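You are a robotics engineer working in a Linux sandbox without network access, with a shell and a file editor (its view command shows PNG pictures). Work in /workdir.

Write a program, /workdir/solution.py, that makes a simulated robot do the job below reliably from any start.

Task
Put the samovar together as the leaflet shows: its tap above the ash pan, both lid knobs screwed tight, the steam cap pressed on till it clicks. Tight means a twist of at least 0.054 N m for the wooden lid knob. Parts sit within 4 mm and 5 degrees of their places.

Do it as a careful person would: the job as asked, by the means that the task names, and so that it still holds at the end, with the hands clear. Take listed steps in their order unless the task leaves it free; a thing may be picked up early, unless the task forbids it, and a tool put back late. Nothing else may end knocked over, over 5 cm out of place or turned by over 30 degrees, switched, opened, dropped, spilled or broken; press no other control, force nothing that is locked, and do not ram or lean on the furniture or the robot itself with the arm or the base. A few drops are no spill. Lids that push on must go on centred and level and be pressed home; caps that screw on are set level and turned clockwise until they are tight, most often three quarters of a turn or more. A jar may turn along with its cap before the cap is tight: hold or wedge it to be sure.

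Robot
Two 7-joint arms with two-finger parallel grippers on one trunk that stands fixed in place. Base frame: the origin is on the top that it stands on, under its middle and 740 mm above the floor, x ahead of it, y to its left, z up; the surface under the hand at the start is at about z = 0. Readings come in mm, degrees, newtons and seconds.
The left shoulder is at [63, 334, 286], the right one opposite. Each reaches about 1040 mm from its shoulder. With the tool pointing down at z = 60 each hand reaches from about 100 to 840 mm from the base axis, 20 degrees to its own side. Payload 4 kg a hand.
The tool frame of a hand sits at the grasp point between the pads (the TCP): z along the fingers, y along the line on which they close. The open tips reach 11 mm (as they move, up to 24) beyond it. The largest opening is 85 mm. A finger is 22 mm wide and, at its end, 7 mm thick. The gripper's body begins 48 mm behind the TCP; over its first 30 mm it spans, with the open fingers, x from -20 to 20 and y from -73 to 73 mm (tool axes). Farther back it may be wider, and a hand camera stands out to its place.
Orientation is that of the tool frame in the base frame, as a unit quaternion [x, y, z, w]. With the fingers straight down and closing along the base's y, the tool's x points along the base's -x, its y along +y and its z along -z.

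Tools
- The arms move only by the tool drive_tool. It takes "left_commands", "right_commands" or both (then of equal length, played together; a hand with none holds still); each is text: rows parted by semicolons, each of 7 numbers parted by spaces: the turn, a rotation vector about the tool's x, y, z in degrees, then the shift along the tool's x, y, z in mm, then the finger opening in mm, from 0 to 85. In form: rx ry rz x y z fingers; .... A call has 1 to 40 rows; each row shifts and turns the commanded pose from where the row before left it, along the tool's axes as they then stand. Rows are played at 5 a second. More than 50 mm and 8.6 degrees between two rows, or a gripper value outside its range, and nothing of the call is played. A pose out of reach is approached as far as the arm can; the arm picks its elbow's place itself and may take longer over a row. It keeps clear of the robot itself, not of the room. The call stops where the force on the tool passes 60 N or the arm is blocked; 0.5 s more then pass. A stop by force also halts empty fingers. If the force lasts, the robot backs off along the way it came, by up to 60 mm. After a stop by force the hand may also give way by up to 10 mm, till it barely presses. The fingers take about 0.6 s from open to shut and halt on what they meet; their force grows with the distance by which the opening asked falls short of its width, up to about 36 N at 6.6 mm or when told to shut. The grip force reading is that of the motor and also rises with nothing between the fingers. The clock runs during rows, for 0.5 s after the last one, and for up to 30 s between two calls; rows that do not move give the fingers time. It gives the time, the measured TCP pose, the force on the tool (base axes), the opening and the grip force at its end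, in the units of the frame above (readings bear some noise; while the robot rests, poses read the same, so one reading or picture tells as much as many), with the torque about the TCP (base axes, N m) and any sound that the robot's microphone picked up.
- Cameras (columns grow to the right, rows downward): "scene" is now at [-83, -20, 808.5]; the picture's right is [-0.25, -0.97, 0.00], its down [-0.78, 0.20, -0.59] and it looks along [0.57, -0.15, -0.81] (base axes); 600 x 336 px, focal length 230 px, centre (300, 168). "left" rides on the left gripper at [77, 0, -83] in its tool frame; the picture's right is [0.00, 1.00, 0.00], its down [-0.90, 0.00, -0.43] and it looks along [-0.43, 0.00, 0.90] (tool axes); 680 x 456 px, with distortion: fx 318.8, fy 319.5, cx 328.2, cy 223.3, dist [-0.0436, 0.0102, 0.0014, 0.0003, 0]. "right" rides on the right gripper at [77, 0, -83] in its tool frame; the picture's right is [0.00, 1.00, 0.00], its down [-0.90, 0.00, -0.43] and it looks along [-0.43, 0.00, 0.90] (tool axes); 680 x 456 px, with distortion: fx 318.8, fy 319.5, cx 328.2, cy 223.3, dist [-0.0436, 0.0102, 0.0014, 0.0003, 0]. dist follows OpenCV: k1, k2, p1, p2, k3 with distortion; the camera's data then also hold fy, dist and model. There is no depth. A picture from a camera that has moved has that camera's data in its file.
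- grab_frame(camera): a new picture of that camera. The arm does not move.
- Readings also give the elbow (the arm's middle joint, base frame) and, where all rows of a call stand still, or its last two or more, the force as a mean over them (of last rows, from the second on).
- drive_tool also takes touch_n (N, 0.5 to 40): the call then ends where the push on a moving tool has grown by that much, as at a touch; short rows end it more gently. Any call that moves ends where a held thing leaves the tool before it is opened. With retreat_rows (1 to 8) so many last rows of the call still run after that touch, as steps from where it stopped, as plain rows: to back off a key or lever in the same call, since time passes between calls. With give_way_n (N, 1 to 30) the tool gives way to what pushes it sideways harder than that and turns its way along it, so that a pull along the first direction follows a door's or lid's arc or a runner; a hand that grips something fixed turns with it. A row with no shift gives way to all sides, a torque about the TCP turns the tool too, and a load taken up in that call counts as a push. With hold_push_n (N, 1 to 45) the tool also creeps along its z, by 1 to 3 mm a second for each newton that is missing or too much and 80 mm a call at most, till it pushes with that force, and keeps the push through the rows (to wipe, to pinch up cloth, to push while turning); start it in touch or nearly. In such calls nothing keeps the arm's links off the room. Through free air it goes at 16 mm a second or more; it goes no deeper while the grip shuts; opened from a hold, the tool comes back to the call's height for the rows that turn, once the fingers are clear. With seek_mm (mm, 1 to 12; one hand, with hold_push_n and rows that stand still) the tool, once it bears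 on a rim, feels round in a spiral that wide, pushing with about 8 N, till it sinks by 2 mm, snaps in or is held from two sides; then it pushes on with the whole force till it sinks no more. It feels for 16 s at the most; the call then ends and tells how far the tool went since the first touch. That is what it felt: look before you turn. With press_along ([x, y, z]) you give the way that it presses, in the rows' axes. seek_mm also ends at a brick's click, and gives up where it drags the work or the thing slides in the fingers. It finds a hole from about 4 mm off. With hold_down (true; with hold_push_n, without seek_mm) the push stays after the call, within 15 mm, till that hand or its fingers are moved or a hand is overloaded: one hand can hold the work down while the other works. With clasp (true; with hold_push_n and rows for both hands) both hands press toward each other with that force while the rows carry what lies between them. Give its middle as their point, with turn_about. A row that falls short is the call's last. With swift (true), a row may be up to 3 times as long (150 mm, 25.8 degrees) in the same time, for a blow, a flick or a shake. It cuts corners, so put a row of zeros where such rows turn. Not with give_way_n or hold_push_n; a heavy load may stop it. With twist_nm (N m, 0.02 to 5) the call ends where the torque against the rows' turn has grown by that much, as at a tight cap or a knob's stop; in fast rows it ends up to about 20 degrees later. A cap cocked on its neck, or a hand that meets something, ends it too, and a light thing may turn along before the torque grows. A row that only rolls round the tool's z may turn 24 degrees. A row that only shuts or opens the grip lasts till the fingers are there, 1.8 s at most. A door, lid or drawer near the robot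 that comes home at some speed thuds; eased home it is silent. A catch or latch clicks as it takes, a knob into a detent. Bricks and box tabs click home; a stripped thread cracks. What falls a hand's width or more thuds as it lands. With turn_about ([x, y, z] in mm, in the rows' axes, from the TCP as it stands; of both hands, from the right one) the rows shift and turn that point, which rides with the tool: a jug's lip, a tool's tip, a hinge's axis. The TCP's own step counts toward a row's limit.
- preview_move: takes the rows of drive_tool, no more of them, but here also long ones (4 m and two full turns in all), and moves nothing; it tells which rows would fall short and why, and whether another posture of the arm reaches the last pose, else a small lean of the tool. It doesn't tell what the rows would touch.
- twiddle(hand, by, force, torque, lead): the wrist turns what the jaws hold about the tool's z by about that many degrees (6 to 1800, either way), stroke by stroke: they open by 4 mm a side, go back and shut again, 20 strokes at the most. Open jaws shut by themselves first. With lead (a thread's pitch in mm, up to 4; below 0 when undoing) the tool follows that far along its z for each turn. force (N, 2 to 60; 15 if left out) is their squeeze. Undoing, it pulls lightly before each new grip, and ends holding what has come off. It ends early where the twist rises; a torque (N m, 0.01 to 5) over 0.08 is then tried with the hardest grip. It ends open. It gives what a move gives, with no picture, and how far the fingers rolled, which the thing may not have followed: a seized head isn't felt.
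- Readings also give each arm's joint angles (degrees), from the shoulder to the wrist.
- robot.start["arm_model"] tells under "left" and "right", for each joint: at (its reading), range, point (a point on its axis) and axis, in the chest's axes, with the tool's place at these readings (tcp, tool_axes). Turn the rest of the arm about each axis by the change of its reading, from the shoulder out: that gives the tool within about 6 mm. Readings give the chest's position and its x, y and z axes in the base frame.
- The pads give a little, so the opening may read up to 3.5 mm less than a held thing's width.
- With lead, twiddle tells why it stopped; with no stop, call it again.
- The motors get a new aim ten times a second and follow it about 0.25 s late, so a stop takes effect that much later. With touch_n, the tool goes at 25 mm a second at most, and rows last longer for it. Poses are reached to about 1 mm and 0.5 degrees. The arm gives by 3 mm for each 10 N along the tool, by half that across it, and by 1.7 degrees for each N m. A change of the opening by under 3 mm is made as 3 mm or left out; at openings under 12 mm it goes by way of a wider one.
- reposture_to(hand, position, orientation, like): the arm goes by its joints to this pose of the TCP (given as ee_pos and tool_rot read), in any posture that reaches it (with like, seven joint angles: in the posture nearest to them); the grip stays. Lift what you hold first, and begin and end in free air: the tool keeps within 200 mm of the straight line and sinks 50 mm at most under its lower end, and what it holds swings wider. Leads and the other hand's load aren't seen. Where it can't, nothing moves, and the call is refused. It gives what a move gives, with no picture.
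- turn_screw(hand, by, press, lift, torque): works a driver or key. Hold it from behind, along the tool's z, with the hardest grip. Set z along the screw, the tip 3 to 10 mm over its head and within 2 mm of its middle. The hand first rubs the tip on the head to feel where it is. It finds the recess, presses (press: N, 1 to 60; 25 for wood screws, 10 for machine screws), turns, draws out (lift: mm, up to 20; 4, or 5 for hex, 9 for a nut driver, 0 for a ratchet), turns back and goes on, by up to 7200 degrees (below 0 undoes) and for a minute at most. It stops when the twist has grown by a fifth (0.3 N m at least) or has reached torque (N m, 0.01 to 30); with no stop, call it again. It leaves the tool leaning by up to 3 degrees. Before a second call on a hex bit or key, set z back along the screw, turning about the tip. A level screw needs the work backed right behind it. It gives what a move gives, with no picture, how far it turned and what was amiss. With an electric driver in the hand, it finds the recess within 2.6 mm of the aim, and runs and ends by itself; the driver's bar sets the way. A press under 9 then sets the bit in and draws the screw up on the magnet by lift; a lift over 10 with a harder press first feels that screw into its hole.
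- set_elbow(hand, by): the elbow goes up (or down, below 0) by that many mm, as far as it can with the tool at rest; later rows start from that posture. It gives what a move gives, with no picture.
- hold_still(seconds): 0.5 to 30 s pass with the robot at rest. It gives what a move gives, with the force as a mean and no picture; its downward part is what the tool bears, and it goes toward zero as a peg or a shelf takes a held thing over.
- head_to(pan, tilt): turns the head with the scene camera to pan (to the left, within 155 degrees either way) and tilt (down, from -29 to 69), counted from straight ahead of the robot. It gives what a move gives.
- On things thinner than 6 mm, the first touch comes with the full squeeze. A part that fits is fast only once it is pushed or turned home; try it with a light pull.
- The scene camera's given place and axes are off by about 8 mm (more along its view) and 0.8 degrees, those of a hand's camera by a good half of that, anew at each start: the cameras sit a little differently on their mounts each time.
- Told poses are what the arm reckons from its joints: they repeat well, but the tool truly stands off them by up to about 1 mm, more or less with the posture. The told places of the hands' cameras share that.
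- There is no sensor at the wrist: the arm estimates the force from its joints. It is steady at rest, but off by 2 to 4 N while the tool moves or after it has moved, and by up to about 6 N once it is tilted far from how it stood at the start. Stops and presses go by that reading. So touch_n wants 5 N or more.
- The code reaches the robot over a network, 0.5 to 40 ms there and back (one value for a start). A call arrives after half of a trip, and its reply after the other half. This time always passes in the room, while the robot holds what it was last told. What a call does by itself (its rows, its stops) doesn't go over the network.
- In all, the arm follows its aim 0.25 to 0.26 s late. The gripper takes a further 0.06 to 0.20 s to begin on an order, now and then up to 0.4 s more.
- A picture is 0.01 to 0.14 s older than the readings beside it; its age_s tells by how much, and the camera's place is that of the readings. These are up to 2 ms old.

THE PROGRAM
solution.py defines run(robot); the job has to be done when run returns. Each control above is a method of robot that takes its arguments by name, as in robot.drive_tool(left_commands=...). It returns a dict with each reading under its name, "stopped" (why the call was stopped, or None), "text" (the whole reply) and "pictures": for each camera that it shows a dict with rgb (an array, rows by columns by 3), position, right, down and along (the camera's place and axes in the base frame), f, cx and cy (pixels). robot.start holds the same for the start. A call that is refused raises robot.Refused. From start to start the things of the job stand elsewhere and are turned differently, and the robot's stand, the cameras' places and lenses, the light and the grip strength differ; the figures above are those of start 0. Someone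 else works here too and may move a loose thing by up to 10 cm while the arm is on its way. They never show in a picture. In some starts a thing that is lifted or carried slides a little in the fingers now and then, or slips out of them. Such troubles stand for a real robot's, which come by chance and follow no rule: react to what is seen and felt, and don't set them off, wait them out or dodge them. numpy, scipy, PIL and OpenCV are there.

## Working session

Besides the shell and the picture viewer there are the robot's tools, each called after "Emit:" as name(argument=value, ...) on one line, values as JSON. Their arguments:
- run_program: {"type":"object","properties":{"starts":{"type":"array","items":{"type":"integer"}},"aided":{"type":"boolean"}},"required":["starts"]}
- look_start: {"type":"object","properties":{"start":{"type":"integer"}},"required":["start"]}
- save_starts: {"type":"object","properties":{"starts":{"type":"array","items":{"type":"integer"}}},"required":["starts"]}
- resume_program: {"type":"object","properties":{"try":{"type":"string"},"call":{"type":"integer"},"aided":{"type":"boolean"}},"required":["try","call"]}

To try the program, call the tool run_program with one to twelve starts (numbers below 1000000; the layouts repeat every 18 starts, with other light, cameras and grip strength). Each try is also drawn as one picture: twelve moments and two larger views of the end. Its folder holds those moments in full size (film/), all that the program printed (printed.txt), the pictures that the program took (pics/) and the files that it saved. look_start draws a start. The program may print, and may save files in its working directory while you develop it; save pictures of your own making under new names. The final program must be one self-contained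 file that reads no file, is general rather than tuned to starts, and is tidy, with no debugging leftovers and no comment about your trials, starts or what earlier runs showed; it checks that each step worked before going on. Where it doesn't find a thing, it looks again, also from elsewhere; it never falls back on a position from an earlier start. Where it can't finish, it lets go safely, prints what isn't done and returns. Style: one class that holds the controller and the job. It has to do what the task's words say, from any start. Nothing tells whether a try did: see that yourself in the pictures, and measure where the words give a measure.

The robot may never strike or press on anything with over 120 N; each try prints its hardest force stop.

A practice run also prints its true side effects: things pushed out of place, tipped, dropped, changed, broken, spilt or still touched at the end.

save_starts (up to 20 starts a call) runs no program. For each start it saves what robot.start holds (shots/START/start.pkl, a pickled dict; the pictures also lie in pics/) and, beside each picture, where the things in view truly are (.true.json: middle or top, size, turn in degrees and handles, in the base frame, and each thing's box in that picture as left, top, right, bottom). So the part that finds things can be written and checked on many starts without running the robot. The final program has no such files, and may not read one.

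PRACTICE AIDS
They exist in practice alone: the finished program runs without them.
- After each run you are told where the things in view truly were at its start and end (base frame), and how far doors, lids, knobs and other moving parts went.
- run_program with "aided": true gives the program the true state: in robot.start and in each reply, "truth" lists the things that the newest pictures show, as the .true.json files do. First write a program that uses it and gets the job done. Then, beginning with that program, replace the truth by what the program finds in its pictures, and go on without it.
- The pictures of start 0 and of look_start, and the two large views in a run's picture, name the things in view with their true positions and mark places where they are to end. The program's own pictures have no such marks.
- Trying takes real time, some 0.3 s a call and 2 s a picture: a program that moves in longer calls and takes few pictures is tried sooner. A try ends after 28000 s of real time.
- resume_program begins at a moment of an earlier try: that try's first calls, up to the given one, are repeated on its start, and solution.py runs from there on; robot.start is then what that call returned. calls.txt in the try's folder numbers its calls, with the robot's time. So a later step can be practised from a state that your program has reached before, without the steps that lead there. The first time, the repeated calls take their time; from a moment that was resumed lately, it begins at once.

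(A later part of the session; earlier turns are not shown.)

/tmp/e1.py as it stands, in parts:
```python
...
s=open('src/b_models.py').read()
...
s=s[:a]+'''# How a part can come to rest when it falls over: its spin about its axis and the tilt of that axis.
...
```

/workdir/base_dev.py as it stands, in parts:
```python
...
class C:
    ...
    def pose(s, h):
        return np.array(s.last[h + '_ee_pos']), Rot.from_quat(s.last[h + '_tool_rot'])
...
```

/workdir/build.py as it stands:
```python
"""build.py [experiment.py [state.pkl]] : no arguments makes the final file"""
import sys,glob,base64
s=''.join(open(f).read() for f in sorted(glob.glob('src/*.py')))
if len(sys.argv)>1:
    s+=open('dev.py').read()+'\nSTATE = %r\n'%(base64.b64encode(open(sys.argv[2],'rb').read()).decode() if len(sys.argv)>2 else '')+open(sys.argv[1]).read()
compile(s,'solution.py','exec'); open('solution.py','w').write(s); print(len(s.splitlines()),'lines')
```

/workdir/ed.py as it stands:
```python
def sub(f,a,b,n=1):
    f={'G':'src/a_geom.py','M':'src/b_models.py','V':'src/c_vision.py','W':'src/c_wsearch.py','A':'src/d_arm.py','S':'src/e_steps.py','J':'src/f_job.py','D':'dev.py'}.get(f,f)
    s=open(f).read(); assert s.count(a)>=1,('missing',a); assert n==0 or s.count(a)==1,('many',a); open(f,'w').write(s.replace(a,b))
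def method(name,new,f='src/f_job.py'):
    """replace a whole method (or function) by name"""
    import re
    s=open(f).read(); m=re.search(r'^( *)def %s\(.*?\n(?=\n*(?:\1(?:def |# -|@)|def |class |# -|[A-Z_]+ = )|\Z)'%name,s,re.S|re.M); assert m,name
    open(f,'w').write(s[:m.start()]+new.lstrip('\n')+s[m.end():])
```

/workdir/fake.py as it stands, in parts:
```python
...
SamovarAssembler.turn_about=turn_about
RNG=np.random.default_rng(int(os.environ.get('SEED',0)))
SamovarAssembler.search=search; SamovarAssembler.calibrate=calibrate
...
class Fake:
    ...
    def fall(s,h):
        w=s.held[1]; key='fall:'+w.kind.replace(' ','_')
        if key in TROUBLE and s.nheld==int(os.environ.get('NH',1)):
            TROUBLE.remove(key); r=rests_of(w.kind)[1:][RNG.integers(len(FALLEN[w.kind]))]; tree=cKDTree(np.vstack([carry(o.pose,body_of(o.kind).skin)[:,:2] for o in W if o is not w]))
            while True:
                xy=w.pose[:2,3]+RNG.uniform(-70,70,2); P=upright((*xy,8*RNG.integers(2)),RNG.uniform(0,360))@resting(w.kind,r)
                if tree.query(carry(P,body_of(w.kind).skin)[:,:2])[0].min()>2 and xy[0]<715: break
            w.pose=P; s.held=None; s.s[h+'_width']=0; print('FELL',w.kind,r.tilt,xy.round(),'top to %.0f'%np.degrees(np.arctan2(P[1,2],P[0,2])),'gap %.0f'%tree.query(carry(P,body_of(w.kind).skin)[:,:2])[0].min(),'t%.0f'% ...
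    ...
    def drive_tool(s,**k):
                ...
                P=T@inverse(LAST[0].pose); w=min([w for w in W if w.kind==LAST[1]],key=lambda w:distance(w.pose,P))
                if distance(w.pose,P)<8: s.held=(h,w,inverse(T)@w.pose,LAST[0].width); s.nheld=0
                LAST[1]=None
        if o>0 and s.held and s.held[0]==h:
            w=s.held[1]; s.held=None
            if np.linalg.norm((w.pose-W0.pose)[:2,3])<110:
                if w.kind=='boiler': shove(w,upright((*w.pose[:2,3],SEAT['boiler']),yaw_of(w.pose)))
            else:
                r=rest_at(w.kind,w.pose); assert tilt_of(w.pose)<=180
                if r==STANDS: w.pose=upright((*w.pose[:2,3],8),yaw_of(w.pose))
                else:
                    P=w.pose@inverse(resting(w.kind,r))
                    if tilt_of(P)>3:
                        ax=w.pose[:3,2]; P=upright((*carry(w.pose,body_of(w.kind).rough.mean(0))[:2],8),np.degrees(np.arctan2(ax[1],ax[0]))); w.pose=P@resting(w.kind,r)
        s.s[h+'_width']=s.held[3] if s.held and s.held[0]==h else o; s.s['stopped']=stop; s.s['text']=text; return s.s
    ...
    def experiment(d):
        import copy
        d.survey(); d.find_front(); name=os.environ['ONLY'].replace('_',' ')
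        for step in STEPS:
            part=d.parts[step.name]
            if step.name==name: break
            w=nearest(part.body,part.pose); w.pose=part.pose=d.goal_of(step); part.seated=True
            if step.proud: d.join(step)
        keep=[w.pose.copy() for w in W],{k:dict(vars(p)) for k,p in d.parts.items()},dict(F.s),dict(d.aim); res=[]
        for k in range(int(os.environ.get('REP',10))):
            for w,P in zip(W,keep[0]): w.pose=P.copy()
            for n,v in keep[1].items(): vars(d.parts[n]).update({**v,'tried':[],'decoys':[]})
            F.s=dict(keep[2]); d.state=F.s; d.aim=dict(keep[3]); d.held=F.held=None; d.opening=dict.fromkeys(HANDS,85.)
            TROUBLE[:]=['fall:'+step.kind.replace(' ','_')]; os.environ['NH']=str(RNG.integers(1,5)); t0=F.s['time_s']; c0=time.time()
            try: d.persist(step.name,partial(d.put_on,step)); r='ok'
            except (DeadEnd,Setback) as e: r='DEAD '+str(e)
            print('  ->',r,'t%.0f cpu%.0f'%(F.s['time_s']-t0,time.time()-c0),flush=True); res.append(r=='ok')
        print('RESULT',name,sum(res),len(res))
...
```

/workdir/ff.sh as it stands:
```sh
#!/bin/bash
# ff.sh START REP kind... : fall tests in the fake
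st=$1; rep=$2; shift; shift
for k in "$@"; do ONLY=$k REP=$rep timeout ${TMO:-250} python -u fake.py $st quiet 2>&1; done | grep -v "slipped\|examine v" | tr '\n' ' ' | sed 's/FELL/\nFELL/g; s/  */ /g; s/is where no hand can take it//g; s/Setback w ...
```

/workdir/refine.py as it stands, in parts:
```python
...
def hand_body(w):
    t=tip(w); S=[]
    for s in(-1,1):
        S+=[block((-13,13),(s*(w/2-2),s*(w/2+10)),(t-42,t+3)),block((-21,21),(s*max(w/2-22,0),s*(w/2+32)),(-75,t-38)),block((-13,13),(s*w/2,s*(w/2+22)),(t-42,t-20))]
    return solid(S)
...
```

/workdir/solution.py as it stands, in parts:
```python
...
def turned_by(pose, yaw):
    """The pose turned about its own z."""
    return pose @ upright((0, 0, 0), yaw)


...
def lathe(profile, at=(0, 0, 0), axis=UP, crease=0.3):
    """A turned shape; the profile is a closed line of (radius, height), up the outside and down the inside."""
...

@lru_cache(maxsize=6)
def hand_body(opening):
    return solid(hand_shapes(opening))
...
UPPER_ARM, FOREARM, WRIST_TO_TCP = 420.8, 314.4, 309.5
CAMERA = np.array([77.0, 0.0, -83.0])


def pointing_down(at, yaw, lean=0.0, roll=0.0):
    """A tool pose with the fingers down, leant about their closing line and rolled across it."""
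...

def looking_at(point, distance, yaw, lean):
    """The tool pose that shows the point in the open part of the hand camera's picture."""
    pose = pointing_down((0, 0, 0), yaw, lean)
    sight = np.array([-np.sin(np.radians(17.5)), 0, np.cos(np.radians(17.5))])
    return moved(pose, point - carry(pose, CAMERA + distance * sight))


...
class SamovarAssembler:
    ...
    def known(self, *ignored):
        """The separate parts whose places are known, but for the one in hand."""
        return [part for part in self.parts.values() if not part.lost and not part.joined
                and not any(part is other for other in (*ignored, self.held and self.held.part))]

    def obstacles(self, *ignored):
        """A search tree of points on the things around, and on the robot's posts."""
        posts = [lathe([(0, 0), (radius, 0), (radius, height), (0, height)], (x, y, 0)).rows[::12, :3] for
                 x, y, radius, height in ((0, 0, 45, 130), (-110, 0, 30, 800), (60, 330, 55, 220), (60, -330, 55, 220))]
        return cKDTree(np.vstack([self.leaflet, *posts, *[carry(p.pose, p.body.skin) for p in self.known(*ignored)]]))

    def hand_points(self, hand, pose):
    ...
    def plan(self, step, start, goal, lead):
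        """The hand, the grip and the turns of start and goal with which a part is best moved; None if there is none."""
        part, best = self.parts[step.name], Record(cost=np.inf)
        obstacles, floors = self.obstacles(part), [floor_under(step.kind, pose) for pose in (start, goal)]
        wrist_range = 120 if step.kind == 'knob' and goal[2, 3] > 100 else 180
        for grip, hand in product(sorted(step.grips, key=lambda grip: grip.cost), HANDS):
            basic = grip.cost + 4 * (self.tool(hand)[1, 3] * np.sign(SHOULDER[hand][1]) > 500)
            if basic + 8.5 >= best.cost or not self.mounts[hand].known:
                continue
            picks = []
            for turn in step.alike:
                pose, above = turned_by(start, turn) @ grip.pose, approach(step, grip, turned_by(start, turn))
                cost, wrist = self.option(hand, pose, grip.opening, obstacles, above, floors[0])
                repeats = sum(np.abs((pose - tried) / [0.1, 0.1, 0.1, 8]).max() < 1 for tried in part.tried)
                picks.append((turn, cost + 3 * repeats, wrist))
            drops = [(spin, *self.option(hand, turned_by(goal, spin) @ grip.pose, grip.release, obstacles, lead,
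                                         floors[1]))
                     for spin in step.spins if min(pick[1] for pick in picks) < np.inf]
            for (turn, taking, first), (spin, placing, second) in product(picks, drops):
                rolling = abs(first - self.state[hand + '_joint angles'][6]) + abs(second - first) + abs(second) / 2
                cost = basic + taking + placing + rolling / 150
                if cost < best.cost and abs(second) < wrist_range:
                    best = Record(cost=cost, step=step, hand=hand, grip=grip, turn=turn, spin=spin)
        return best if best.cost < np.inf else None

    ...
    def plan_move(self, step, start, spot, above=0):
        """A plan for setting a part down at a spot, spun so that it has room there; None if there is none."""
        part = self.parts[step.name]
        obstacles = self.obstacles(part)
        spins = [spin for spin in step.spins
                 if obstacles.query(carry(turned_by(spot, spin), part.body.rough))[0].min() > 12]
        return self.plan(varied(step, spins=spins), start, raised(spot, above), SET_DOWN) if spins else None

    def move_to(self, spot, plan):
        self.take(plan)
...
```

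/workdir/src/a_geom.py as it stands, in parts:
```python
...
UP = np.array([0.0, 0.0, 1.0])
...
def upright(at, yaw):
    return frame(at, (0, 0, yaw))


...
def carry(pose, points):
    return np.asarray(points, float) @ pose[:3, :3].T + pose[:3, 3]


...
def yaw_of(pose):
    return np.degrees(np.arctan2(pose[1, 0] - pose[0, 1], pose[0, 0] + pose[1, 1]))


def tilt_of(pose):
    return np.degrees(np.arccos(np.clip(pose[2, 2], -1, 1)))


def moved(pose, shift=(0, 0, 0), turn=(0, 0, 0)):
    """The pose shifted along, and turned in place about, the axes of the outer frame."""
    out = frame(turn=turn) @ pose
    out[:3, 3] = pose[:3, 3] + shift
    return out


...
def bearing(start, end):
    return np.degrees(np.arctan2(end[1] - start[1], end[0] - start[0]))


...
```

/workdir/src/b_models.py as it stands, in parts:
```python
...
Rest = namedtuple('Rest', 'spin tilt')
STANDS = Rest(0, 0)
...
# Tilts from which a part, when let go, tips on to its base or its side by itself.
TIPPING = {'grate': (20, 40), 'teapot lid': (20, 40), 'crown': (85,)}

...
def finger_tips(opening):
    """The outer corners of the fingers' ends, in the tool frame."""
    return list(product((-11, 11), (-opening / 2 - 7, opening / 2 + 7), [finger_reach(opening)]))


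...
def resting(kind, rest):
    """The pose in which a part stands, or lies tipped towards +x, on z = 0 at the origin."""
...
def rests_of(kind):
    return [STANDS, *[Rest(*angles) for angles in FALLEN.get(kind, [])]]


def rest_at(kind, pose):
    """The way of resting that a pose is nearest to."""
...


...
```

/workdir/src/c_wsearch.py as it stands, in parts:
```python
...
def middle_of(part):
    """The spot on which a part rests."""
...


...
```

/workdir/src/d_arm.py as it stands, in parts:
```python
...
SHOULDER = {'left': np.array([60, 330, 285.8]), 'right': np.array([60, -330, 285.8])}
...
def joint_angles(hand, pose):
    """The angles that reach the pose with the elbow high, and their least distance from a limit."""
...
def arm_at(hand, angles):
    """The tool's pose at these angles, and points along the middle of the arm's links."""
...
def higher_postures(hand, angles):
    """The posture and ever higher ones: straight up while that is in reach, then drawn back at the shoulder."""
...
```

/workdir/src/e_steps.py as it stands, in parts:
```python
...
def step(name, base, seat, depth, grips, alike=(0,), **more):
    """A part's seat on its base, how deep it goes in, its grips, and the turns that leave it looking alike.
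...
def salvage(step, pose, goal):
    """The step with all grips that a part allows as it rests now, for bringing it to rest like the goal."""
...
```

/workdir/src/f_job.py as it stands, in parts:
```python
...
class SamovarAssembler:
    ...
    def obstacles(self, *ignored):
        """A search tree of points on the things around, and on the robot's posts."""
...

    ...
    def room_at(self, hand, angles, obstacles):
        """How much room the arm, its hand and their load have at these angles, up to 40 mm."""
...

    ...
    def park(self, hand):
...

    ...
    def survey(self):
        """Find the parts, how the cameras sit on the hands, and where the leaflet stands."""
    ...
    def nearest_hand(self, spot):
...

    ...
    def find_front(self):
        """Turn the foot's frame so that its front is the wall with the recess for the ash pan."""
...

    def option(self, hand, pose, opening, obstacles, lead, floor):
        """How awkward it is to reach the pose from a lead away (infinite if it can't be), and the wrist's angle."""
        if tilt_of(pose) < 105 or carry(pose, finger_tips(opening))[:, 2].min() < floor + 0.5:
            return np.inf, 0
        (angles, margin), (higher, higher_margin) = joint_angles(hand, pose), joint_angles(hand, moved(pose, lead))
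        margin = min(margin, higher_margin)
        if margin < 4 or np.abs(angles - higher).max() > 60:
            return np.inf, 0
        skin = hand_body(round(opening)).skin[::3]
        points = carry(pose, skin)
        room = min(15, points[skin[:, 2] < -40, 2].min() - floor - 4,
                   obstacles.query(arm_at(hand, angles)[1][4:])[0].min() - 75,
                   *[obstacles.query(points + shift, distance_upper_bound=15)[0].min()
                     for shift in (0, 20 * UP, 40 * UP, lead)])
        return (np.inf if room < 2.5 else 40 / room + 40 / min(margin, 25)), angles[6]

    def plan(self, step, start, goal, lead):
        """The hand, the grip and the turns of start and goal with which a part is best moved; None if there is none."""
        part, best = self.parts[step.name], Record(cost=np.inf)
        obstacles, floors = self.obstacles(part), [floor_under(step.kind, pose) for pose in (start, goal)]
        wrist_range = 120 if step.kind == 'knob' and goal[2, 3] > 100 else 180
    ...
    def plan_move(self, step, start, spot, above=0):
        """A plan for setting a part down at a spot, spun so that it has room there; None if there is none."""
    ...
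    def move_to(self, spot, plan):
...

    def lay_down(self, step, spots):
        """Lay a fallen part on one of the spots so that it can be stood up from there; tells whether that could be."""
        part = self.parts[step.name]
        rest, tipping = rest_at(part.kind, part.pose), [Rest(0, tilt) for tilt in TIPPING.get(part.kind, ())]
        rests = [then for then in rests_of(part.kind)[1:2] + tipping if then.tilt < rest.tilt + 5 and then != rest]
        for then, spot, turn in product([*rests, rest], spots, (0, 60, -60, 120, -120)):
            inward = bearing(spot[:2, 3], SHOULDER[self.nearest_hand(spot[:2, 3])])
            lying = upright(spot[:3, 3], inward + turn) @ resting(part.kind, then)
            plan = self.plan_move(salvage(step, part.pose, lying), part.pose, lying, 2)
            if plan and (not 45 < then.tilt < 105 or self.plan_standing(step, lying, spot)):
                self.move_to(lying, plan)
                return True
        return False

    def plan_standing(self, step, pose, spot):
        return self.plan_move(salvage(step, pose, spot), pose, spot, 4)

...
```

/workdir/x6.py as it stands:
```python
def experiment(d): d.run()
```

```bash
cd /workdir && cat > /tmp/e5.py <<'EOF'
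from ed import *
sub('M',"{'grate': (20, 40), 'teapot lid': (20, 40),","{'grate': (40, 60), 'teapot lid': (40, 60),")
method('lay_down','''
    def lay_down(self, step, spots):
        """Lay a fallen part on one of the spots so that it can be stood up from there; tells whether that could be."""
        part = self.parts[step.name]
        rest, tipping = rest_at(part.kind, part.pose), [Rest(0, tilt) for tilt in TIPPING.get(part.kind, ())]
        lower = [then for then in rests_of(part.kind)[1:2] + tipping if then.tilt < rest.tilt + 5 and then != rest]
        astray = all(np.linalg.norm(middle_of(part) - spot[:2, 3]) > 15 for spot in spots)
        for then, spot, turn in product([*lower, rest], spots, (0, 60, -60, 120, -120, 180)):
            inward = bearing(spot[:2, 3], SHOULDER[self.nearest_hand(spot[:2, 3])])
            lying = upright(spot[:3, 3], inward + turn) @ resting(part.kind, then)
            plan = self.plan_move(salvage(step, part.pose, lying), part.pose, lying, 2)
            if plan and (then in tipping or astray and then.tilt > 105 or self.plan_standing(step, lying, spot)):
                self.move_to(lying, plan)
                return True
        return False
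''')
method('option','''
    def option(self, hand, pose, opening, obstacles, lead, floor):
        """How awkward it is to reach the pose from a lead away (infinite if it can't be), and the wrist's angle."""
        if tilt_of(pose) < 105 or carry(pose, finger_tips(opening))[:, 2].min() < floor + 0.5:
            return np.inf, 0
        skin = hand_body(round(opening)).skin[::3]
        points = carry(pose, skin)
        room = min(15, points[skin[:, 2] < -40, 2].min() - floor - 4)
        for shift in (0, 20 * UP, 40 * UP, lead):
            if room >= 2.5:
                room = min(room, obstacles.query(points + shift, distance_upper_bound=room)[0].min())
        angles, margin = joint_angles(hand, pose) if room >= 2.5 else (None, 0)
        if margin < 4:
            return np.inf, 0
        higher, higher_margin = joint_angles(hand, moved(pose, lead))
        margin, room = min(margin, higher_margin), min(room, obstacles.query(arm_at(hand, angles)[1][4:])[0].min() - 75)
        if margin < 4 or room < 2.5 or np.abs(angles - higher).max() > 60:
            return np.inf, 0
        return 40 / room + 40 / min(margin, 25), angles[6]
''')
sub('fake.py',"d.survey(); d.find_front(); name","d.survey(); d.find_front(); d.park('right'); d.park('left'); name")
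sub('fake.py',"""            else:
                r=rest_at(w.kind,w.pose);""","""            else:
                r=STANDS if w.kind in ('grate','teapot lid') and tilt_of(w.pose)<65 else rest_at(w.kind,w.pose);""")
sub('fake.py',"w.pose=upright((*w.pose[:2,3],8),yaw_of(w.pose))\n                else","w.pose=upright((*w.pose[:2,3],8),yaw_of(w.pose) if tilt_of(w.pose)<30 else 0)\n                else")
EOF
PYTHONPATH=. python /tmp/e5.py; python build.py x6.py;  (ONLY=crown REP=1 timeout 200 python -m cProfile -s cumtime fake.py 0 quiet | head -45 > /tmp/f1.txt & TMO=150 ./ff.sh 0 5 grate > /tmp/f2.txt; wait); cat /tmp/f1.txt /tmp/f2.txt
```

```text
2084 lines

FELL grate 144 [ 506. -311.] top to 6 gap 30 t93 salvage right cost 15 gc 2 -> ok t118 cpu11 
FELL grate 144 [ 667. -441.] top to -97 gap 90 t89 salvage right cost 23 gc 5 -> ok t111 cpu8 
FELL grate 144 [ 599. -203.] top to 1 gap 7 t93 salvage right cost 16 gc 2 -> ok t113 cpu11 
FELL grate 144 [ 490. -265.] top to 63 gap 3 t91 salvage right cost 11 gc 1 salvage right cost 22 gc 10 -> ok t148 cpu22 
FELL grate 144 [ 615. -484.] top to 152 gap 60 t89 salvage right cost 22 gc 10 -> ok t109 cpu13 RESULT grate 5 5 0 sim 189 {'drive': 242, 'roll': 222, 'reposture': 214} cpu 66 
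```

```bash
cd /workdir && (TMO=130 ./ff.sh 0 6 crown strainer > /tmp/f1.txt & TMO=130 ./ff.sh 0 6 teapot_lid tap_plug > /tmp/f2.txt; wait); cat /tmp/f1.txt /tmp/f2.txt
```

```text
FELL strainer 180 [514. -21.] top to 1 gap 36 t99 salvage right cost 15 gc 4 -> ok t117 cpu33 
FELL strainer 78 [443. -50.] top to 63 gap 32 t99 salvage right cost 12 gc 1 -> ok t103 cpu12 
FELL strainer 180 [652. 144.] top to 10 gap 204 t91 salvage right cost 19 gc 4 -> ok t128 cpu21 
FELL strainer 78 [598. 60.] top to -138 gap 120 t95 salvage left cost 16 gc 1 -> ok t123 cpu15 
FELL strainer 78 [578. -15.] top to -126 gap 48 t99 salvage right cost 10 gc 1 salvage right cost 16 gc 0 -> ok t155 cpu15 
FELL strainer 180 [450. -35.] top to 86 gap 32 t98 salvage right cost 15 gc 4  strainer: there is no clear way. 

FELL teapot lid 135 [511. -35.] top to -97 gap 32 t102 salvage right cost 11 gc 2 salvage right cost 34 gc 12 -> ok t152 cpu103 
FELL teapot lid 135 [473. -32.] top to 1 gap 27 t102 salvage left cost 34 gc 12 
FELL tap plug 100 [ 517. -338.] top to -67 gap 66 t96 salvage right cost 17 gc 6 -> ok t102 cpu9 
FELL tap plug 100 [ 500. -537.] top to -164 gap 63 t89 salvage right cost 18 gc 3 salvage right cost 21 gc 6 -> ok t146 cpu21 
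FELL tap plug 100 [ 578. -414.] top to 12 gap 163 t93 salvage right cost 22 gc 5 -> ok t106 cpu10 
FELL tap plug 100 [ 521. -285.] top to 45 gap 15 t96 salvage right cost 16 gc 4 salvage right cost 18 gc 6 -> ok t138 cpu23 
FELL tap plug 78 [ 506. -553.] top to 138 gap 76 t89 salvage right cost 20 gc 1 -> ok t113 cpu8 
FELL tap plug 100 [ 552. -543.] top to -112 gap 122 t91 salvage right cost 21 gc 6 -> ok t101 cpu8 RESULT tap plug 6 6 0 sim 182 {'drive': 307, 'roll': 233, 'reposture': 246} cpu 82 
```

```bash
cd /workdir && cat > /tmp/prof.py <<'EOF'
import sys,faulthandler,signal,collections,traceback,time,os
C=collections.Counter(); T=float(os.environ.get('PT',40)); t0=time.time()
def h(sig,f):
    seen=set()
    while f:
        k=f.f_code.co_name
        if k not in seen: C[k]+=1; seen.add(k)
        f=f.f_back
    if time.time()-t0>T: print(C.most_common(32)); os._exit(0)
signal.signal(signal.SIGALRM,h); signal.setitimer(signal.ITIMER_REAL,.01,.01)
sys.argv=sys.argv[1:]; exec(open('fake.py').read())
print(C.most_common(32))
EOF
(ONLY=crown REP=1 python -u /tmp/prof.py fake.py 0 quiet > /tmp/f1.txt 2>&1 & PT=70 ONLY=teapot_lid REP=1 python -u /tmp/prof.py fake.py 0 quiet > /tmp/f2.txt 2>&1; wait); cat /tmp/f1.txt /tmp/f2.txt
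```

```text
[('<module>', 3945), ('run', 3907), ('experiment', 3852), ('assemble', 3662), ('put_on', 3662), ('logged', 3662), ('persist', 3662), ('bring', 3581), ('call', 3450), ('drive', 3450), ('drive_tool', 3446), ('put', 3445), ('glide', 3445), ('fall', 3444), ('_reshape_dispatcher', 3369), ('obstacles', 240), ('lathe', 232), ('travel', 172), ('way_to', 169), ('around', 153), ('first_free', 130), ('carry_low', 115), ('look_all_round', 109), ('tour', 109), ('survey', 109), ('room_at', 85), ('__getitem__', 77), ('solid', 71), ('<genexpr>', 69), ('is_clear', 68), ('_all', 64), ('__init__', 60)]
FELL teapot lid 135 [511. -35.] top to -97 gap 32 t102
Setback with the teapot lid: it slipped out of the fingers.
   examine views 1 [510.5 -34.7]
[('<module>', 6812), ('run', 6772), ('experiment', 6715), ('persist', 6516), ('put_on', 6501), ('logged', 6501), ('stand_up', 6159), ('plan_move', 6094), ('plan', 5713), ('lay_down', 5582), ('option', 5269), ('_reshape_dispatcher', 5155), ('obstacles', 969), ('lathe', 828), ('around', 614), ('plan_standing', 577), ('__getitem__', 304), ('way_to', 280), ('assemble', 266), ('travel', 260), ('room_at', 181), ('<genexpr>', 159), ('look_all_round', 150), ('tour', 150), ('is_clear', 143), ('joint_angles', 136), ('solid', 132), ('survey', 129), ('bring', 112), ('placed', 111), ('first_free', 86), ('look_from', 85)]
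```

```bash
cd /workdir && cat > /tmp/e6.py <<'EOF'
from ed import *
method('obstacles','''
    def obstacles(self, *ignored):
        """A search tree of points on the things around, and on the robot's posts."""
        things = [carry(part.pose, part.body.skin) for part in self.known(*ignored)]
        return cKDTree(np.vstack([self.leaflet, POSTS, *things]), balanced_tree=False)
''')
sub('A',"""CAMERA = np.array([77.0, 0.0, -83.0])
""","""CAMERA = np.array([77.0, 0.0, -83.0])
POSTS = np.vstack([lathe([(0, 0), (radius, 0), (radius, top), (0, top)], (x, y, 0)).rows[::12, :3] for x, y, radius, top
                   in ((0, 0, 45, 130), (-110, 0, 30, 800), (60, 330, 55, 220), (60, -330, 55, 220))])
""")
sub('A',"""def looking_at(""",'''def room_over(floor, pose, opening):
    """How much room the hand's body has over a floor, up to 15 mm; none if its fingers point up or reach into it."""
    if tilt_of(pose) < 105 or carry(pose, finger_tips(opening))[:, 2].min() < floor + 0.5:
        return 0
    skin = hand_body(round(opening)).skin[::3]
    return min(15, (skin @ pose[2, :3])[skin[:, 2] < -40].min() + pose[2, 3] - floor - 4)


def looking_at(''')
sub('J',"""        if tilt_of(pose) < 105 or carry(pose, finger_tips(opening))[:, 2].min() < floor + 0.5:
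            return np.inf, 0
        skin = hand_body(round(opening)).skin[::3]
        points = carry(pose, skin)
        room = min(15, points[skin[:, 2] < -40, 2].min() - floor - 4)
        for shift in (0, 20 * UP, 40 * UP, lead):
            if room >= 2.5:
                room = min(room, obstacles.query(points + shift, distance_upper_bound=room)[0].min())
""","""        room = room_over(floor, pose, opening)
        for shift in (0, 20 * UP, 40 * UP, lead):
            if room >= 2.5:
                points = carry(moved(pose, shift), hand_body(round(opening)).skin[::3])
                room = min(room, obstacles.query(points, distance_upper_bound=room)[0].min())
""")
sub('J',"""            picks = []
            for turn in step.alike:
""","""            spins = [spin for spin in step.spins
                     if room_over(floors[1], turned_by(goal, spin) @ grip.pose, grip.release) >= 2.5]
            picks = []
            for turn in step.alike if spins else ():
""")
sub('J',"for spin in step.spins if min(pick[1] for pick in picks) < np.inf]","for spin in spins if min(pick[1] for pick in picks) < np.inf]")
sub('fake.py',"""            while True:
                xy=w.pose[:2,3]+RNG.uniform(-70,70,2);""","""            for R in range(70,4000,2):
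                xy=w.pose[:2,3]+RNG.uniform(-R,R,2);""")
sub('M',"@lru_cache(maxsize=6)\ndef hand_body","@lru_cache(maxsize=12)\ndef hand_body")
EOF
PYTHONPATH=. python /tmp/e6.py; python build.py x6.py; (PT=100 ONLY=crown REP=3 python -u /tmp/prof.py fake.py 0 quiet > /tmp/f1.txt 2>&1 & PT=100 ONLY=teapot_lid REP=3 python -u /tmp/prof.py fake.py 0 quiet > /tmp/f2.txt 2>&1; wait); cat /tmp/f1.txt /tmp/f2.txt; python - <<'EOF'
exec(open('/workdir/solution.py').read())
h=hand_body(85); print(len(h.skin),len(h.rough),h.filled.nbytes,h.rows.nbytes)
EOF
```

```text
2092 lines
FELL crown 180 [387. -77.] top to -15 gap 45 t98
Setback with the crown: it slipped out of the fingers.
    salvage right cost 21 gc 3
   short of reach
    salvage right cost 13 gc 1
  -> ok t167 cpu9
FELL crown 66 [ 416. -102.] top to 150 gap 14 t98
Setback with the crown: it slipped out of the fingers.
    salvage right cost 14 gc 1
  -> ok t130 cpu4
FELL crown 180 [ 411. -113.] top to -8 gap 6 t98
Setback with the crown: it slipped out of the fingers.
    salvage right cost 21 gc 3
Setback with the crown: there is no clear way.
    salvage right cost 23 gc 3
Setback with the crown: it is not where it was.
    salvage right cost 19 gc 3
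   short of reach
  -> ok t191 cpu15
RESULT crown 3 3
0 sim 271 {'drive': 175, 'roll': 186, 'reposture': 208} cpu 29
[('<module>', 2933), ('run', 2884), ('experiment', 2819), ('persist', 2746), ('logged', 2733), ('put_on', 2732), ('stand_up', 1944), ('_reshape_dispatcher', 1814), ('lay_down', 1562), ('plan_move', 1221), ('way_to', 1047), ('travel', 1046), ('room_at', 1025), ('<genexpr>', 956), ('is_clear', 952), ('plan', 914), ('option', 591), ('move_to', 533), ('assemble', 468), ('set_down', 382), ('look_at', 329), ('look_from', 329), ('locate', 320), ('find_again', 245), ('obstacles', 243), ('examine', 238), ('take', 229), ('plan_standing', 218), ('reach_for', 204), ('bring', 197), ('salvage', 151), ('frame', 147)]
FELL teapot lid 135 [512. -33.] top to -97 gap 33 t102
Setback with the teapot lid: it slipped out of the fingers.
   examine views 1 [511.8 -33. ]
    salvage right cost 11 gc 2
    salvage right cost 34 gc 12
  -> ok t152 cpu14
FELL teapot lid 135 [473. -32.] top to 1 gap 27 t102
Setback with the teapot lid: it slipped out of the fingers.
   examine views 1 [472.8 -31.6]
    salvage left cost 34 gc 12
  -> ok t131 cpu13
FELL teapot lid 135 [544. -17.] top to -126 gap 41 t102
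Setback with the teapot lid: it slipped out of the fingers.
   examine views 1 [544.2 -17.5]
    salvage right cost 30 gc 12
Setback with the teapot lid: there is no clear way.
    salvage right cost 33 gc 12
Setback with the teapot lid: it stands a little differently than was thought.
    salvage right cost 31 gc 12
Setback with the teapot lid: there is no clear way.
    salvage right cost 34 gc 12
Setback with the teapot lid: there is no clear way.
    salvage right cost 37 gc 12
Setback with the teapot lid: there is no clear way.
    salvage right cost 40 gc 12
Setback with the teapot lid: there is no clear way.
    salvage right cost 43 gc 12
Setback with the teapot lid: there is no clear way.
    salvage right cost 46 gc 12
Setback with the teapot lid: there is no clear way.
    salvage right cost 49 gc 12
Setback with the teapot lid: there is no clear way.
    salvage right cost 52 gc 12
Setback with the teapot lid: there is no clear way.
    salvage right cost 55 gc 12
Setback with the teapot lid: there is no clear way.
  -> DEAD too many setbacks with the teapot lid t262 cpu25
RESULT teapot lid 2 3
0 sim 342 {'drive': 290, 'roll': 103, 'reposture': 233} cpu 54
[('<module>', 5433), ('run', 5385), ('experiment', 5320), ('persist', 5247), ('logged', 5113), ('put_on', 5107), ('stand_up', 4597), ('lay_down', 4129), ('_reshape_dispatcher', 3742), ('way_to', 3030), ('travel', 3015), ('room_at', 2967), ('<genexpr>', 2902), ('is_clear', 2888), ('move_to', 2588), ('set_down', 1853), ('plan_move', 1744), ('plan', 1503), ('option', 998), ('take', 938), ('reach_for', 914), ('obstacles', 426), ('assemble', 412), ('plan_standing', 395), ('arm_at', 263), ('frame', 239), ('room_over', 206), ('salvage', 192), ('bring', 183), ('examine', 159), ('upright', 159), ('tilt_of', 147)]
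10012 636 4760448 846768bash:  1739 Alarm clock                PT=100 ONLY=teapot_lid REP=3 python -u /tmp/prof.py fake.py 0 quiet > /tmp/f2.txt 2>&1
```

```bash
cd /workdir && python - <<'EOF'
from ed import *
sub('fake.py',"RNG=np.random","""_tr=SamovarAssembler.travel
def travel(s,hand,goal):
    try: _tr(s,hand,goal)
    except Setback as e:
        if 'clear way' in str(e):
            here,(there,margin)=np.array(s.state[hand+'_joint angles']),joint_angles(hand,goal); o=s.obstacles()
            print('   NOWAY',sys._getframe(1).f_code.co_name,hand,'m%.0f'%margin,here.round(),there is not None and there.round(),'room %.0f %.0f'%(s.room_at(hand,here,o),s.room_at(hand,there,o) if margin>0 else -99),
                  'ups',[round(s.room_at(hand,a,o)) for a in higher_postures(hand,here)],'downs',margin>0 and [round(s.room_at(hand,a,o)) for a in higher_postures(hand,there)],'z',[round(arm_at(hand,a)[0][2,3]) for a in higher_postures(hand,here)],margin>0 and [round(arm_at(hand,a)[0][2,3]) for a in higher_postures(hand,there)])
        raise
SamovarAssembler.travel=travel
RNG=np.random""")
EOF
(TMO=150 ./ff.sh 0 6 crown strainer > /tmp/f1.txt & TMO=100 ./ff.sh 0 3 teapot_lid > /tmp/f2.txt; TMO=200 ./ff.sh 0 7 tap_plug >> /tmp/f2.txt; wait); cat /tmp/f1.txt /tmp/f2.txt | sed 's/NOWAY/\n   NOWAY/g' | cut -c1-330 | awk '!s[$0]++'
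```

```text
FELL crown 180 [387. -77.] top to -15 gap 45 t98 salvage right cost 21 gc 3 short of reach salvage right cost 13 gc 1 -> ok t167 cpu10 
FELL crown 66 [ 416. -102.] top to 150 gap 14 t98 salvage right cost 14 gc 1 -> ok t130 cpu4 
FELL crown 180 [ 411. -113.] top to -8 gap 6 t98 salvage right cost 21 gc 3 
   NOWAY set_down right m7 [ 52. 42. 0. 102. 31. 57. 38.] [ 14. 76. 20. 58. 12. 110. -118.] room 18 26 ups [18, 13, 6, 17, 40, 40, 40] downs [26, 40, 40, 40, 40, 40, 40] z [79, 139, 199, 259, 319, 379, 433] [74, 134, 188, 232, 276, 321, 365]  crown: there is no clear way. salvage right cost 23 gc 3  crown: it is not where it was
FELL crown 180 [397. -81.] top to 64 gap 35 t96 salvage right cost 21 gc 3 short of reach salvage right cost 13 gc 1 -> ok t146 cpu9 
FELL crown 180 [399. -49.] top to 32 gap 53 t96 salvage right cost 21 gc 3 short of reach salvage right cost 13 gc 1 -> ok t144 cpu9 
FELL crown 66 [397. -26.] top to 179 gap 73 t96 salvage right cost 10 gc 1 -> ok t96 cpu3 RESULT crown 6 6 0 sim 177 {'drive': 329, 'roll': 279, 'reposture': 347} cpu 55 
FELL strainer 180 [515. -18.] top to 1 gap 39 t99 salvage right cost 15 gc 4 -> ok t117 cpu9 
FELL strainer 78 [443. -50.] top to 63 gap 32 t99 salvage right cost 12 gc 1 -> ok t103 cpu6 
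FELL strainer 180 [652. 144.] top to 10 gap 204 t91 salvage right cost 19 gc 4 -> ok t128 cpu6 
FELL strainer 78 [598. 60.] top to -138 gap 120 t95 salvage left cost 16 gc 1 -> ok t123 cpu9 
FELL strainer 78 [578. -15.] top to -126 gap 48 t99 salvage right cost 10 gc 1 salvage right cost 16 gc 0 -> ok t155 cpu7 
FELL strainer 180 [442. -29.] top to 86 gap 43 t98 salvage right cost 15 gc 4 
   NOWAY set_down right m26 [ 65. 68. 0. 67. 42. 92. -147.] [-15. 59. 0. 72. -0. 91. 0.] room 25 25 ups [25, 40, 40, 40, 40, 40, 40] downs [25, 40, 40, 40, 40, 40, 40] z [66, 126, 186, 246, 306, 366, 426] [68, 128, 188, 248, 302, 349, 394]  strainer: there is no clear way. salvage right cost 17 gc 4  strainer: it stands a little
   NOWAY set_down right m26 [ 65. 68. 0. 67. 42. 92. -147.] [-15. 59. 0. 72. -0. 91. 0.] room 25 25 ups [25, 40, 40, 40, 40, 40, 40] downs [25, 40, 40, 40, 40, 40, 40] z [66, 126, 186, 246, 306, 366, 426] [68, 128, 188, 248, 302, 349, 394]  strainer: there is no clear way. salvage right cost 17 gc 4 
   NOWAY set_down right m26 [ 65. 68. 0. 67. 42. 92. -147.] [-15. 59. 0. 72. -0. 91. 0.] room 25 25 ups [25, 40, 40, 40, 40, 40, 40] downs [25, 40, 40, 40, 40, 40, 40] z [66, 126, 186, 246, 306, 366, 426] [68, 128, 188, 248, 302, 349, 394]  strainer: there is no clear way. salvage right cost 26 gc 4 
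   NOWAY set_down right m26 [ 65. 68. 0. 67. 42. 92. -147.] [-15. 59. 0. 72. 0. 91. 0.] room 25 25 ups [25, 40, 40, 40, 40, 40, 40] downs [25, 40, 40, 40, 40, 40, 40] z [66, 126, 186, 246, 306, 366, 426] [68, 128, 188, 248, 302, 349, 394]  strainer: there is no clear way. salvage right cost 23 gc 4 
   NOWAY set_down right m26 [ 65. 68. 0. 67. 42. 92. -147.] [-15. 59. 0. 72. 0. 91. 0.] room 25 25 ups [25, 40, 40, 40, 40, 40, 40] downs [25, 40, 40, 40, 40, 40, 40] z [66, 126, 186, 246, 306, 366, 426] [68, 128, 188, 248, 302, 349, 394]  strainer: there is no clear way. salvage right cost 26 gc 4 
   NOWAY set_down right m26 [ 65. 68. 0. 67. 42. 92. -147.] [-15. 59. 0. 72. -0. 91. 0.] room 25 25 ups [25, 40, 40, 40, 40, 40, 40] downs [25, 40, 40, 40, 40, 40, 40] z [66, 126, 186, 246, 306, 366, 426] [68, 128, 188, 248, 302, 349, 394]  strainer: there is no clear way. salvage right cost 29 gc 4 
   NOWAY set_down right m26 [ 65. 68. 0. 67. 42. 92. -147.] [-15. 59. 0. 72. -0. 91. 0.] room 25 25 ups [25, 40, 40, 40, 40, 40, 40] downs [25, 40, 40, 40, 40, 40, 40] z [66, 126, 186, 246, 306, 366, 426] [68, 128, 188, 248, 302, 349, 394]  strainer: there is no clear way. salvage right cost 32 gc 4 
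   NOWAY set_down right m26 [ 65. 68. 0. 67. 42. 92. -147.] [-15. 59. 0. 72. -0. 91. -0.] room 25 25 ups [25, 40, 40, 40, 40, 40, 40] downs [25, 40, 40, 40, 40, 40, 40] z [66, 126, 186, 246, 306, 366, 426] [68, 128, 188, 248, 302, 349, 394]  strainer: there is no clear way. salvage right cost 35 gc 4 
   NOWAY set_down right m26 [ 65. 68. 0. 67. 42. 92. -147.] [-15. 59. 0. 72. -0. 91. -0.] room 25 25 ups [25, 40, 40, 40, 40, 40, 40] downs [25, 40, 40, 40, 40, 40, 40] z [66, 126, 186, 246, 306, 366, 426] [68, 128, 188, 248, 302, 349, 394]  strainer: there is no clear way. salvage right cost 38 gc 4 
   NOWAY set_down right m26 [ 65. 68. 0. 67. 42. 92. -147.] [-15. 59. 0. 72. -0. 91. 0.] room 25 25 ups [25, 40, 40, 40, 40, 40, 40] downs [25, 40, 40, 40, 40, 40, 40] z [66, 126, 186, 246, 306, 366, 426] [68, 128, 188, 248, 302, 349, 394]  strainer: there is no clear way. -> DEAD too many setbacks with the strainer t235 cpu76 R
FELL teapot lid 135 [512. -33.] top to -97 gap 33 t102 salvage right cost 11 gc 2 salvage right cost 34 gc 12 -> ok t152 cpu16 
FELL teapot lid 135 [473. -32.] top to 1 gap 27 t102 salvage left cost 34 gc 12 -> ok t131 cpu15 
FELL teapot lid 135 [544. -17.] top to -126 gap 41 t102 salvage right cost 30 gc 12 
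   NOWAY set_down right m15 [ 47. 43. 0. 114. 107. 26. 70.] [-41. 69. 0. 74. -30. 97. 160.] room 12 26 ups [12, 5, 23, 28, 40, 40, 40] downs [26, 40, 40, 40, 40, 40, 40] z [66, 126, 186, 246, 306, 366, 426] [56, 116, 176, 236, 296, 356, 391]  teapot lid: there is no clear way. salvage right cost 33 gc 12  teapot lid: it stands a
   NOWAY set_down right m15 [ 47. 43. 0. 114. 107. 26. 70.] [-41. 69. 0. 74. -30. 97. 160.] room 12 26 ups [12, 5, 23, 28, 40, 40, 40] downs [26, 40, 40, 40, 40, 40, 40] z [66, 126, 186, 246, 306, 366, 426] [56, 116, 176, 236, 296, 356, 391]  teapot lid: there is no clear way. salvage right cost 34 gc 12 
   NOWAY set_down right m15 [ 47. 43. 0. 114. 107. 26. 70.] [-41. 69. 0. 74. -30. 97. 160.] room 12 26 ups [12, 5, 23, 28, 40, 40, 40] downs [26, 40, 40, 40, 40, 40, 40] z [66, 126, 186, 246, 306, 366, 426] [56, 116, 176, 236, 296, 356, 391]  teapot lid: there is no clear way. salvage right cost 37 gc 12 
   NOWAY set_down right m15 [ 47. 43. 0. 114. 107. 26. 70.] [-41. 69. 0. 74. -30. 97. 160.] room 12 26 ups [12, 5, 23, 28, 40, 40, 40] downs [26, 40, 40, 40, 40, 40, 40] z [66, 126, 186, 246, 306, 366, 426] [56, 116, 176, 236, 296, 356, 391]  teapot lid: there is no clear way. salvage right cost 40 gc 12 
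   NOWAY set_down right m15 [ 47. 43. 0. 114. 107. 26. 70.] [-41. 69. 0. 74. -30. 97. 160.] room 12 26 ups [12, 5, 23, 28, 40, 40, 40] downs [26, 40, 40, 40, 40, 40, 40] z [66, 126, 186, 246, 306, 366, 426] [56, 116, 176, 236, 296, 356, 391]  teapot lid: there is no clear way. salvage right cost 43 gc 12 
   NOWAY set_down right m15 [ 47. 43. -0. 114. 107. 26. 70.] [-41. 69. 0. 74. -30. 97. 160.] room 12 26 ups [12, 5, 23, 28, 40, 40, 40] downs [26, 40, 40, 40, 40, 40, 40] z [66, 126, 186, 246, 306, 366, 426] [56, 116, 176, 236, 296, 356, 391]  teapot lid: there is no clear way. salvage right cost 46 gc 12 
   NOWAY set_down right m15 [ 47. 43. 0. 114. 107. 26. 70.] [-41. 69. 0. 74. -30. 97. 160.] room 12 26 ups [12, 5, 23, 28, 40, 40, 40] downs [26, 40, 40, 40, 40, 40, 40] z [66, 126, 186, 246, 306, 366, 426] [56, 116, 176, 236, 296, 356, 391]  teapot lid: there is no clear way. salvage right cost 49 gc 12 
   NOWAY set_down right m15 [ 47. 43. 0. 114. 107. 26. 70.] [-41. 69. -0. 74. -30. 97. 160.] room 12 26 ups [12, 5, 23, 28, 40, 40, 40] downs [26, 40, 40, 40, 40, 40, 40] z [66, 126, 186, 246, 306, 366, 426] [56, 116, 176, 236, 296, 356, 391]  teapot lid: there is no clear way. salvage right cost 52 gc 12 
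   NOWAY set_down right m15 [ 47. 43. 0. 114. 107. 26. 70.] [-41. 69. 0. 74. -30. 97. 160.] room 12 26 ups [12, 5, 23, 28, 40, 40, 40] downs [26, 40, 40, 40, 40, 40, 40] z [66, 126, 186, 246, 306, 366, 426] [56, 116, 176, 236, 296, 356, 391]  teapot lid: there is no clear way. salvage right cost 55 gc 12 
   NOWAY set_down right m15 [ 47. 43. 0. 114. 107. 26. 70.] [-41. 69. 0. 74. -30. 97. 160.] room 12 26 ups [12, 5, 23, 28, 40, 40, 40] downs [26, 40, 40, 40, 40, 40, 40] z [66, 126, 186, 246, 306, 366, 426] [56, 116, 176, 236, 296, 356, 391]  teapot lid: there is no clear way. -> DEAD too many setbacks with the teapot lid t262 c
FELL tap plug 100 [ 517. -338.] top to -67 gap 66 t96 salvage right cost 17 gc 6 -> ok t102 cpu4 
FELL tap plug 100 [ 500. -537.] top to -164 gap 63 t89 salvage right cost 18 gc 3 salvage right cost 21 gc 6 -> ok t146 cpu4 
FELL tap plug 100 [ 578. -414.] top to 12 gap 163 t93 salvage right cost 22 gc 5 -> ok t106 cpu2 
FELL tap plug 100 [ 520. -285.] top to 45 gap 16 t96 salvage right cost 16 gc 4 salvage right cost 18 gc 6 -> ok t138 cpu5 
FELL tap plug 78 [ 506. -553.] top to 138 gap 76 t89 salvage right cost 20 gc 1 -> ok t113 cpu3 
FELL tap plug 100 [ 552. -543.] top to -112 gap 122 t91 salvage right cost 21 gc 6 -> ok t101 cpu2 
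FELL tap plug 100 [ 483. -314.] top to -171 gap 50 t93 salvage right cost 27 gc 5 
   NOWAY reach_for right m7 [ -8. 31. 0. 109. -23. 39. -87.] [ -2. 30. 0. 138. -160. 13. -10.] room 40 30 ups [40, 33, 40, 40, 40, 40, 40] downs [30, 1, 28, 40, 40, 40, 40] z [109, 169, 229, 289, 349, 409, 469] [63, 136, 196, 270, 350, 410, 470]  tap plug: there is no clear way. salvage right cost 30 gc 5 
   NOWAY reach_for right m7 [ -8. 31. 0. 109. -23. 39. -87.] [ -2. 30. 0. 138. -160. 13. -10.] room 40 30 ups [40, 33, 40, 40, 40, 40, 40] downs [30, 1, 28, 40, 40, 40, 40] z [109, 169, 229, 289, 349, 409, 469] [63, 136, 196, 270, 350, 410, 470]  tap plug: there is no clear way. salvage right cost 33 gc 5 
   NOWAY reach_for right m7 [ -8. 31. 0. 109. -23. 39. -87.] [ -2. 30. 0. 138. -160. 13. -10.] room 40 30 ups [40, 33, 40, 40, 40, 40, 40] downs [30, 1, 28, 40, 40, 40, 40] z [109, 169, 229, 289, 349, 409, 469] [63, 136, 196, 270, 350, 410, 470]  tap plug: there is no clear way. salvage right cost 36 gc 5 
   NOWAY reach_for right m7 [ -8. 31. 0. 109. -23. 39. -87.] [ -2. 30. 0. 138. -160. 13. -10.] room 40 30 ups [40, 33, 40, 40, 40, 40, 40] downs [30, 1, 28, 40, 40, 40, 40] z [109, 169, 229, 289, 349, 409, 469] [63, 136, 196, 270, 350, 410, 470]  tap plug: there is no clear way. salvage right cost 39 gc 5 
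   NOWAY reach_for right m7 [ -8. 31. 0. 109. -23. 39. -87.] [ -2. 30. 0. 138. -160. 13. -10.] room 40 30 ups [40, 33, 40, 40, 40, 40, 40] downs [30, 1, 28, 40, 40, 40, 40] z [109, 169, 229, 289, 349, 409, 469] [63, 136, 196, 270, 350, 410, 470]  tap plug: there is no clear way. salvage right cost 42 gc 5 
   NOWAY reach_for right m7 [ -8. 31. 0. 109. -23. 39. -87.] [ -2. 30. 0. 138. -160. 13. -10.] room 40 30 ups [40, 33, 40, 40, 40, 40, 40] downs [30, 1, 28, 40, 40, 40, 40] z [109, 169, 229, 289, 349, 409, 469] [63, 136, 196, 270, 350, 410, 470]  tap plug: there is no clear way. salvage right cost 45 gc 5 
   NOWAY reach_for right m7 [ -8. 31. 0. 109. -23. 39. -87.] [ -2. 30. 0. 138. -160. 13. -10.] room 40 30 ups [40, 33, 40, 40, 40, 40, 40] downs [30, 1, 28, 40, 40, 40, 40] z [109, 169, 229, 289, 349, 409, 469] [63, 136, 196, 270, 350, 410, 470]  tap plug: there is no clear way. salvage right cost 48 gc 5 
   NOWAY reach_for right m7 [ -8. 31. 0. 109. -23. 39. -87.] [ -2. 30. 0. 138. -160. 13. -10.] room 40 30 ups [40, 33, 40, 40, 40, 40, 40] downs [30, 1, 28, 40, 40, 40, 40] z [109, 169, 229, 289, 349, 409, 469] [63, 136, 196, 270, 350, 410, 470]  tap plug: there is no clear way. salvage right cost 51 gc 5 
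   NOWAY reach_for right m7 [ -8. 31. 0. 109. -23. 39. -87.] [ -2. 30. 0. 138. -160. 13. -10.] room 40 30 ups [40, 33, 40, 40, 40, 40, 40] downs [30, 1, 28, 40, 40, 40, 40] z [109, 169, 229, 289, 349, 409, 469] [63, 136, 196, 270, 350, 410, 470]  tap plug: there is no clear way. salvage right cost 54 gc 5 
   NOWAY reach_for right m7 [ -8. 31. 0. 109. -23. 39. -87.] [ -2. 30. 0. 138. -160. 13. -10.] room 40 30 ups [40, 33, 40, 40, 40, 40, 40] downs [30, 1, 28, 40, 40, 40, 40] z [109, 169, 229, 289, 349, 409, 469] [63, 136, 196, 270, 350, 410, 470]  tap plug: there is no clear way. salvage right cost 57 gc 5 
   NOWAY reach_for right m7 [ -8. 31. 0. 109. -23. 39. -87.] [ -2. 30. 0. 138. -160. 13. -10.] room 40 30 ups [40, 33, 40, 40, 40, 40, 40] downs [30, 1, 28, 40, 40, 40, 40] z [109, 169, 229, 289, 349, 409, 469] [63, 136, 196, 270, 350, 410, 470]  tap plug: there is no clear way. -> DEAD too many setbacks with the tap plug t41 cp
```

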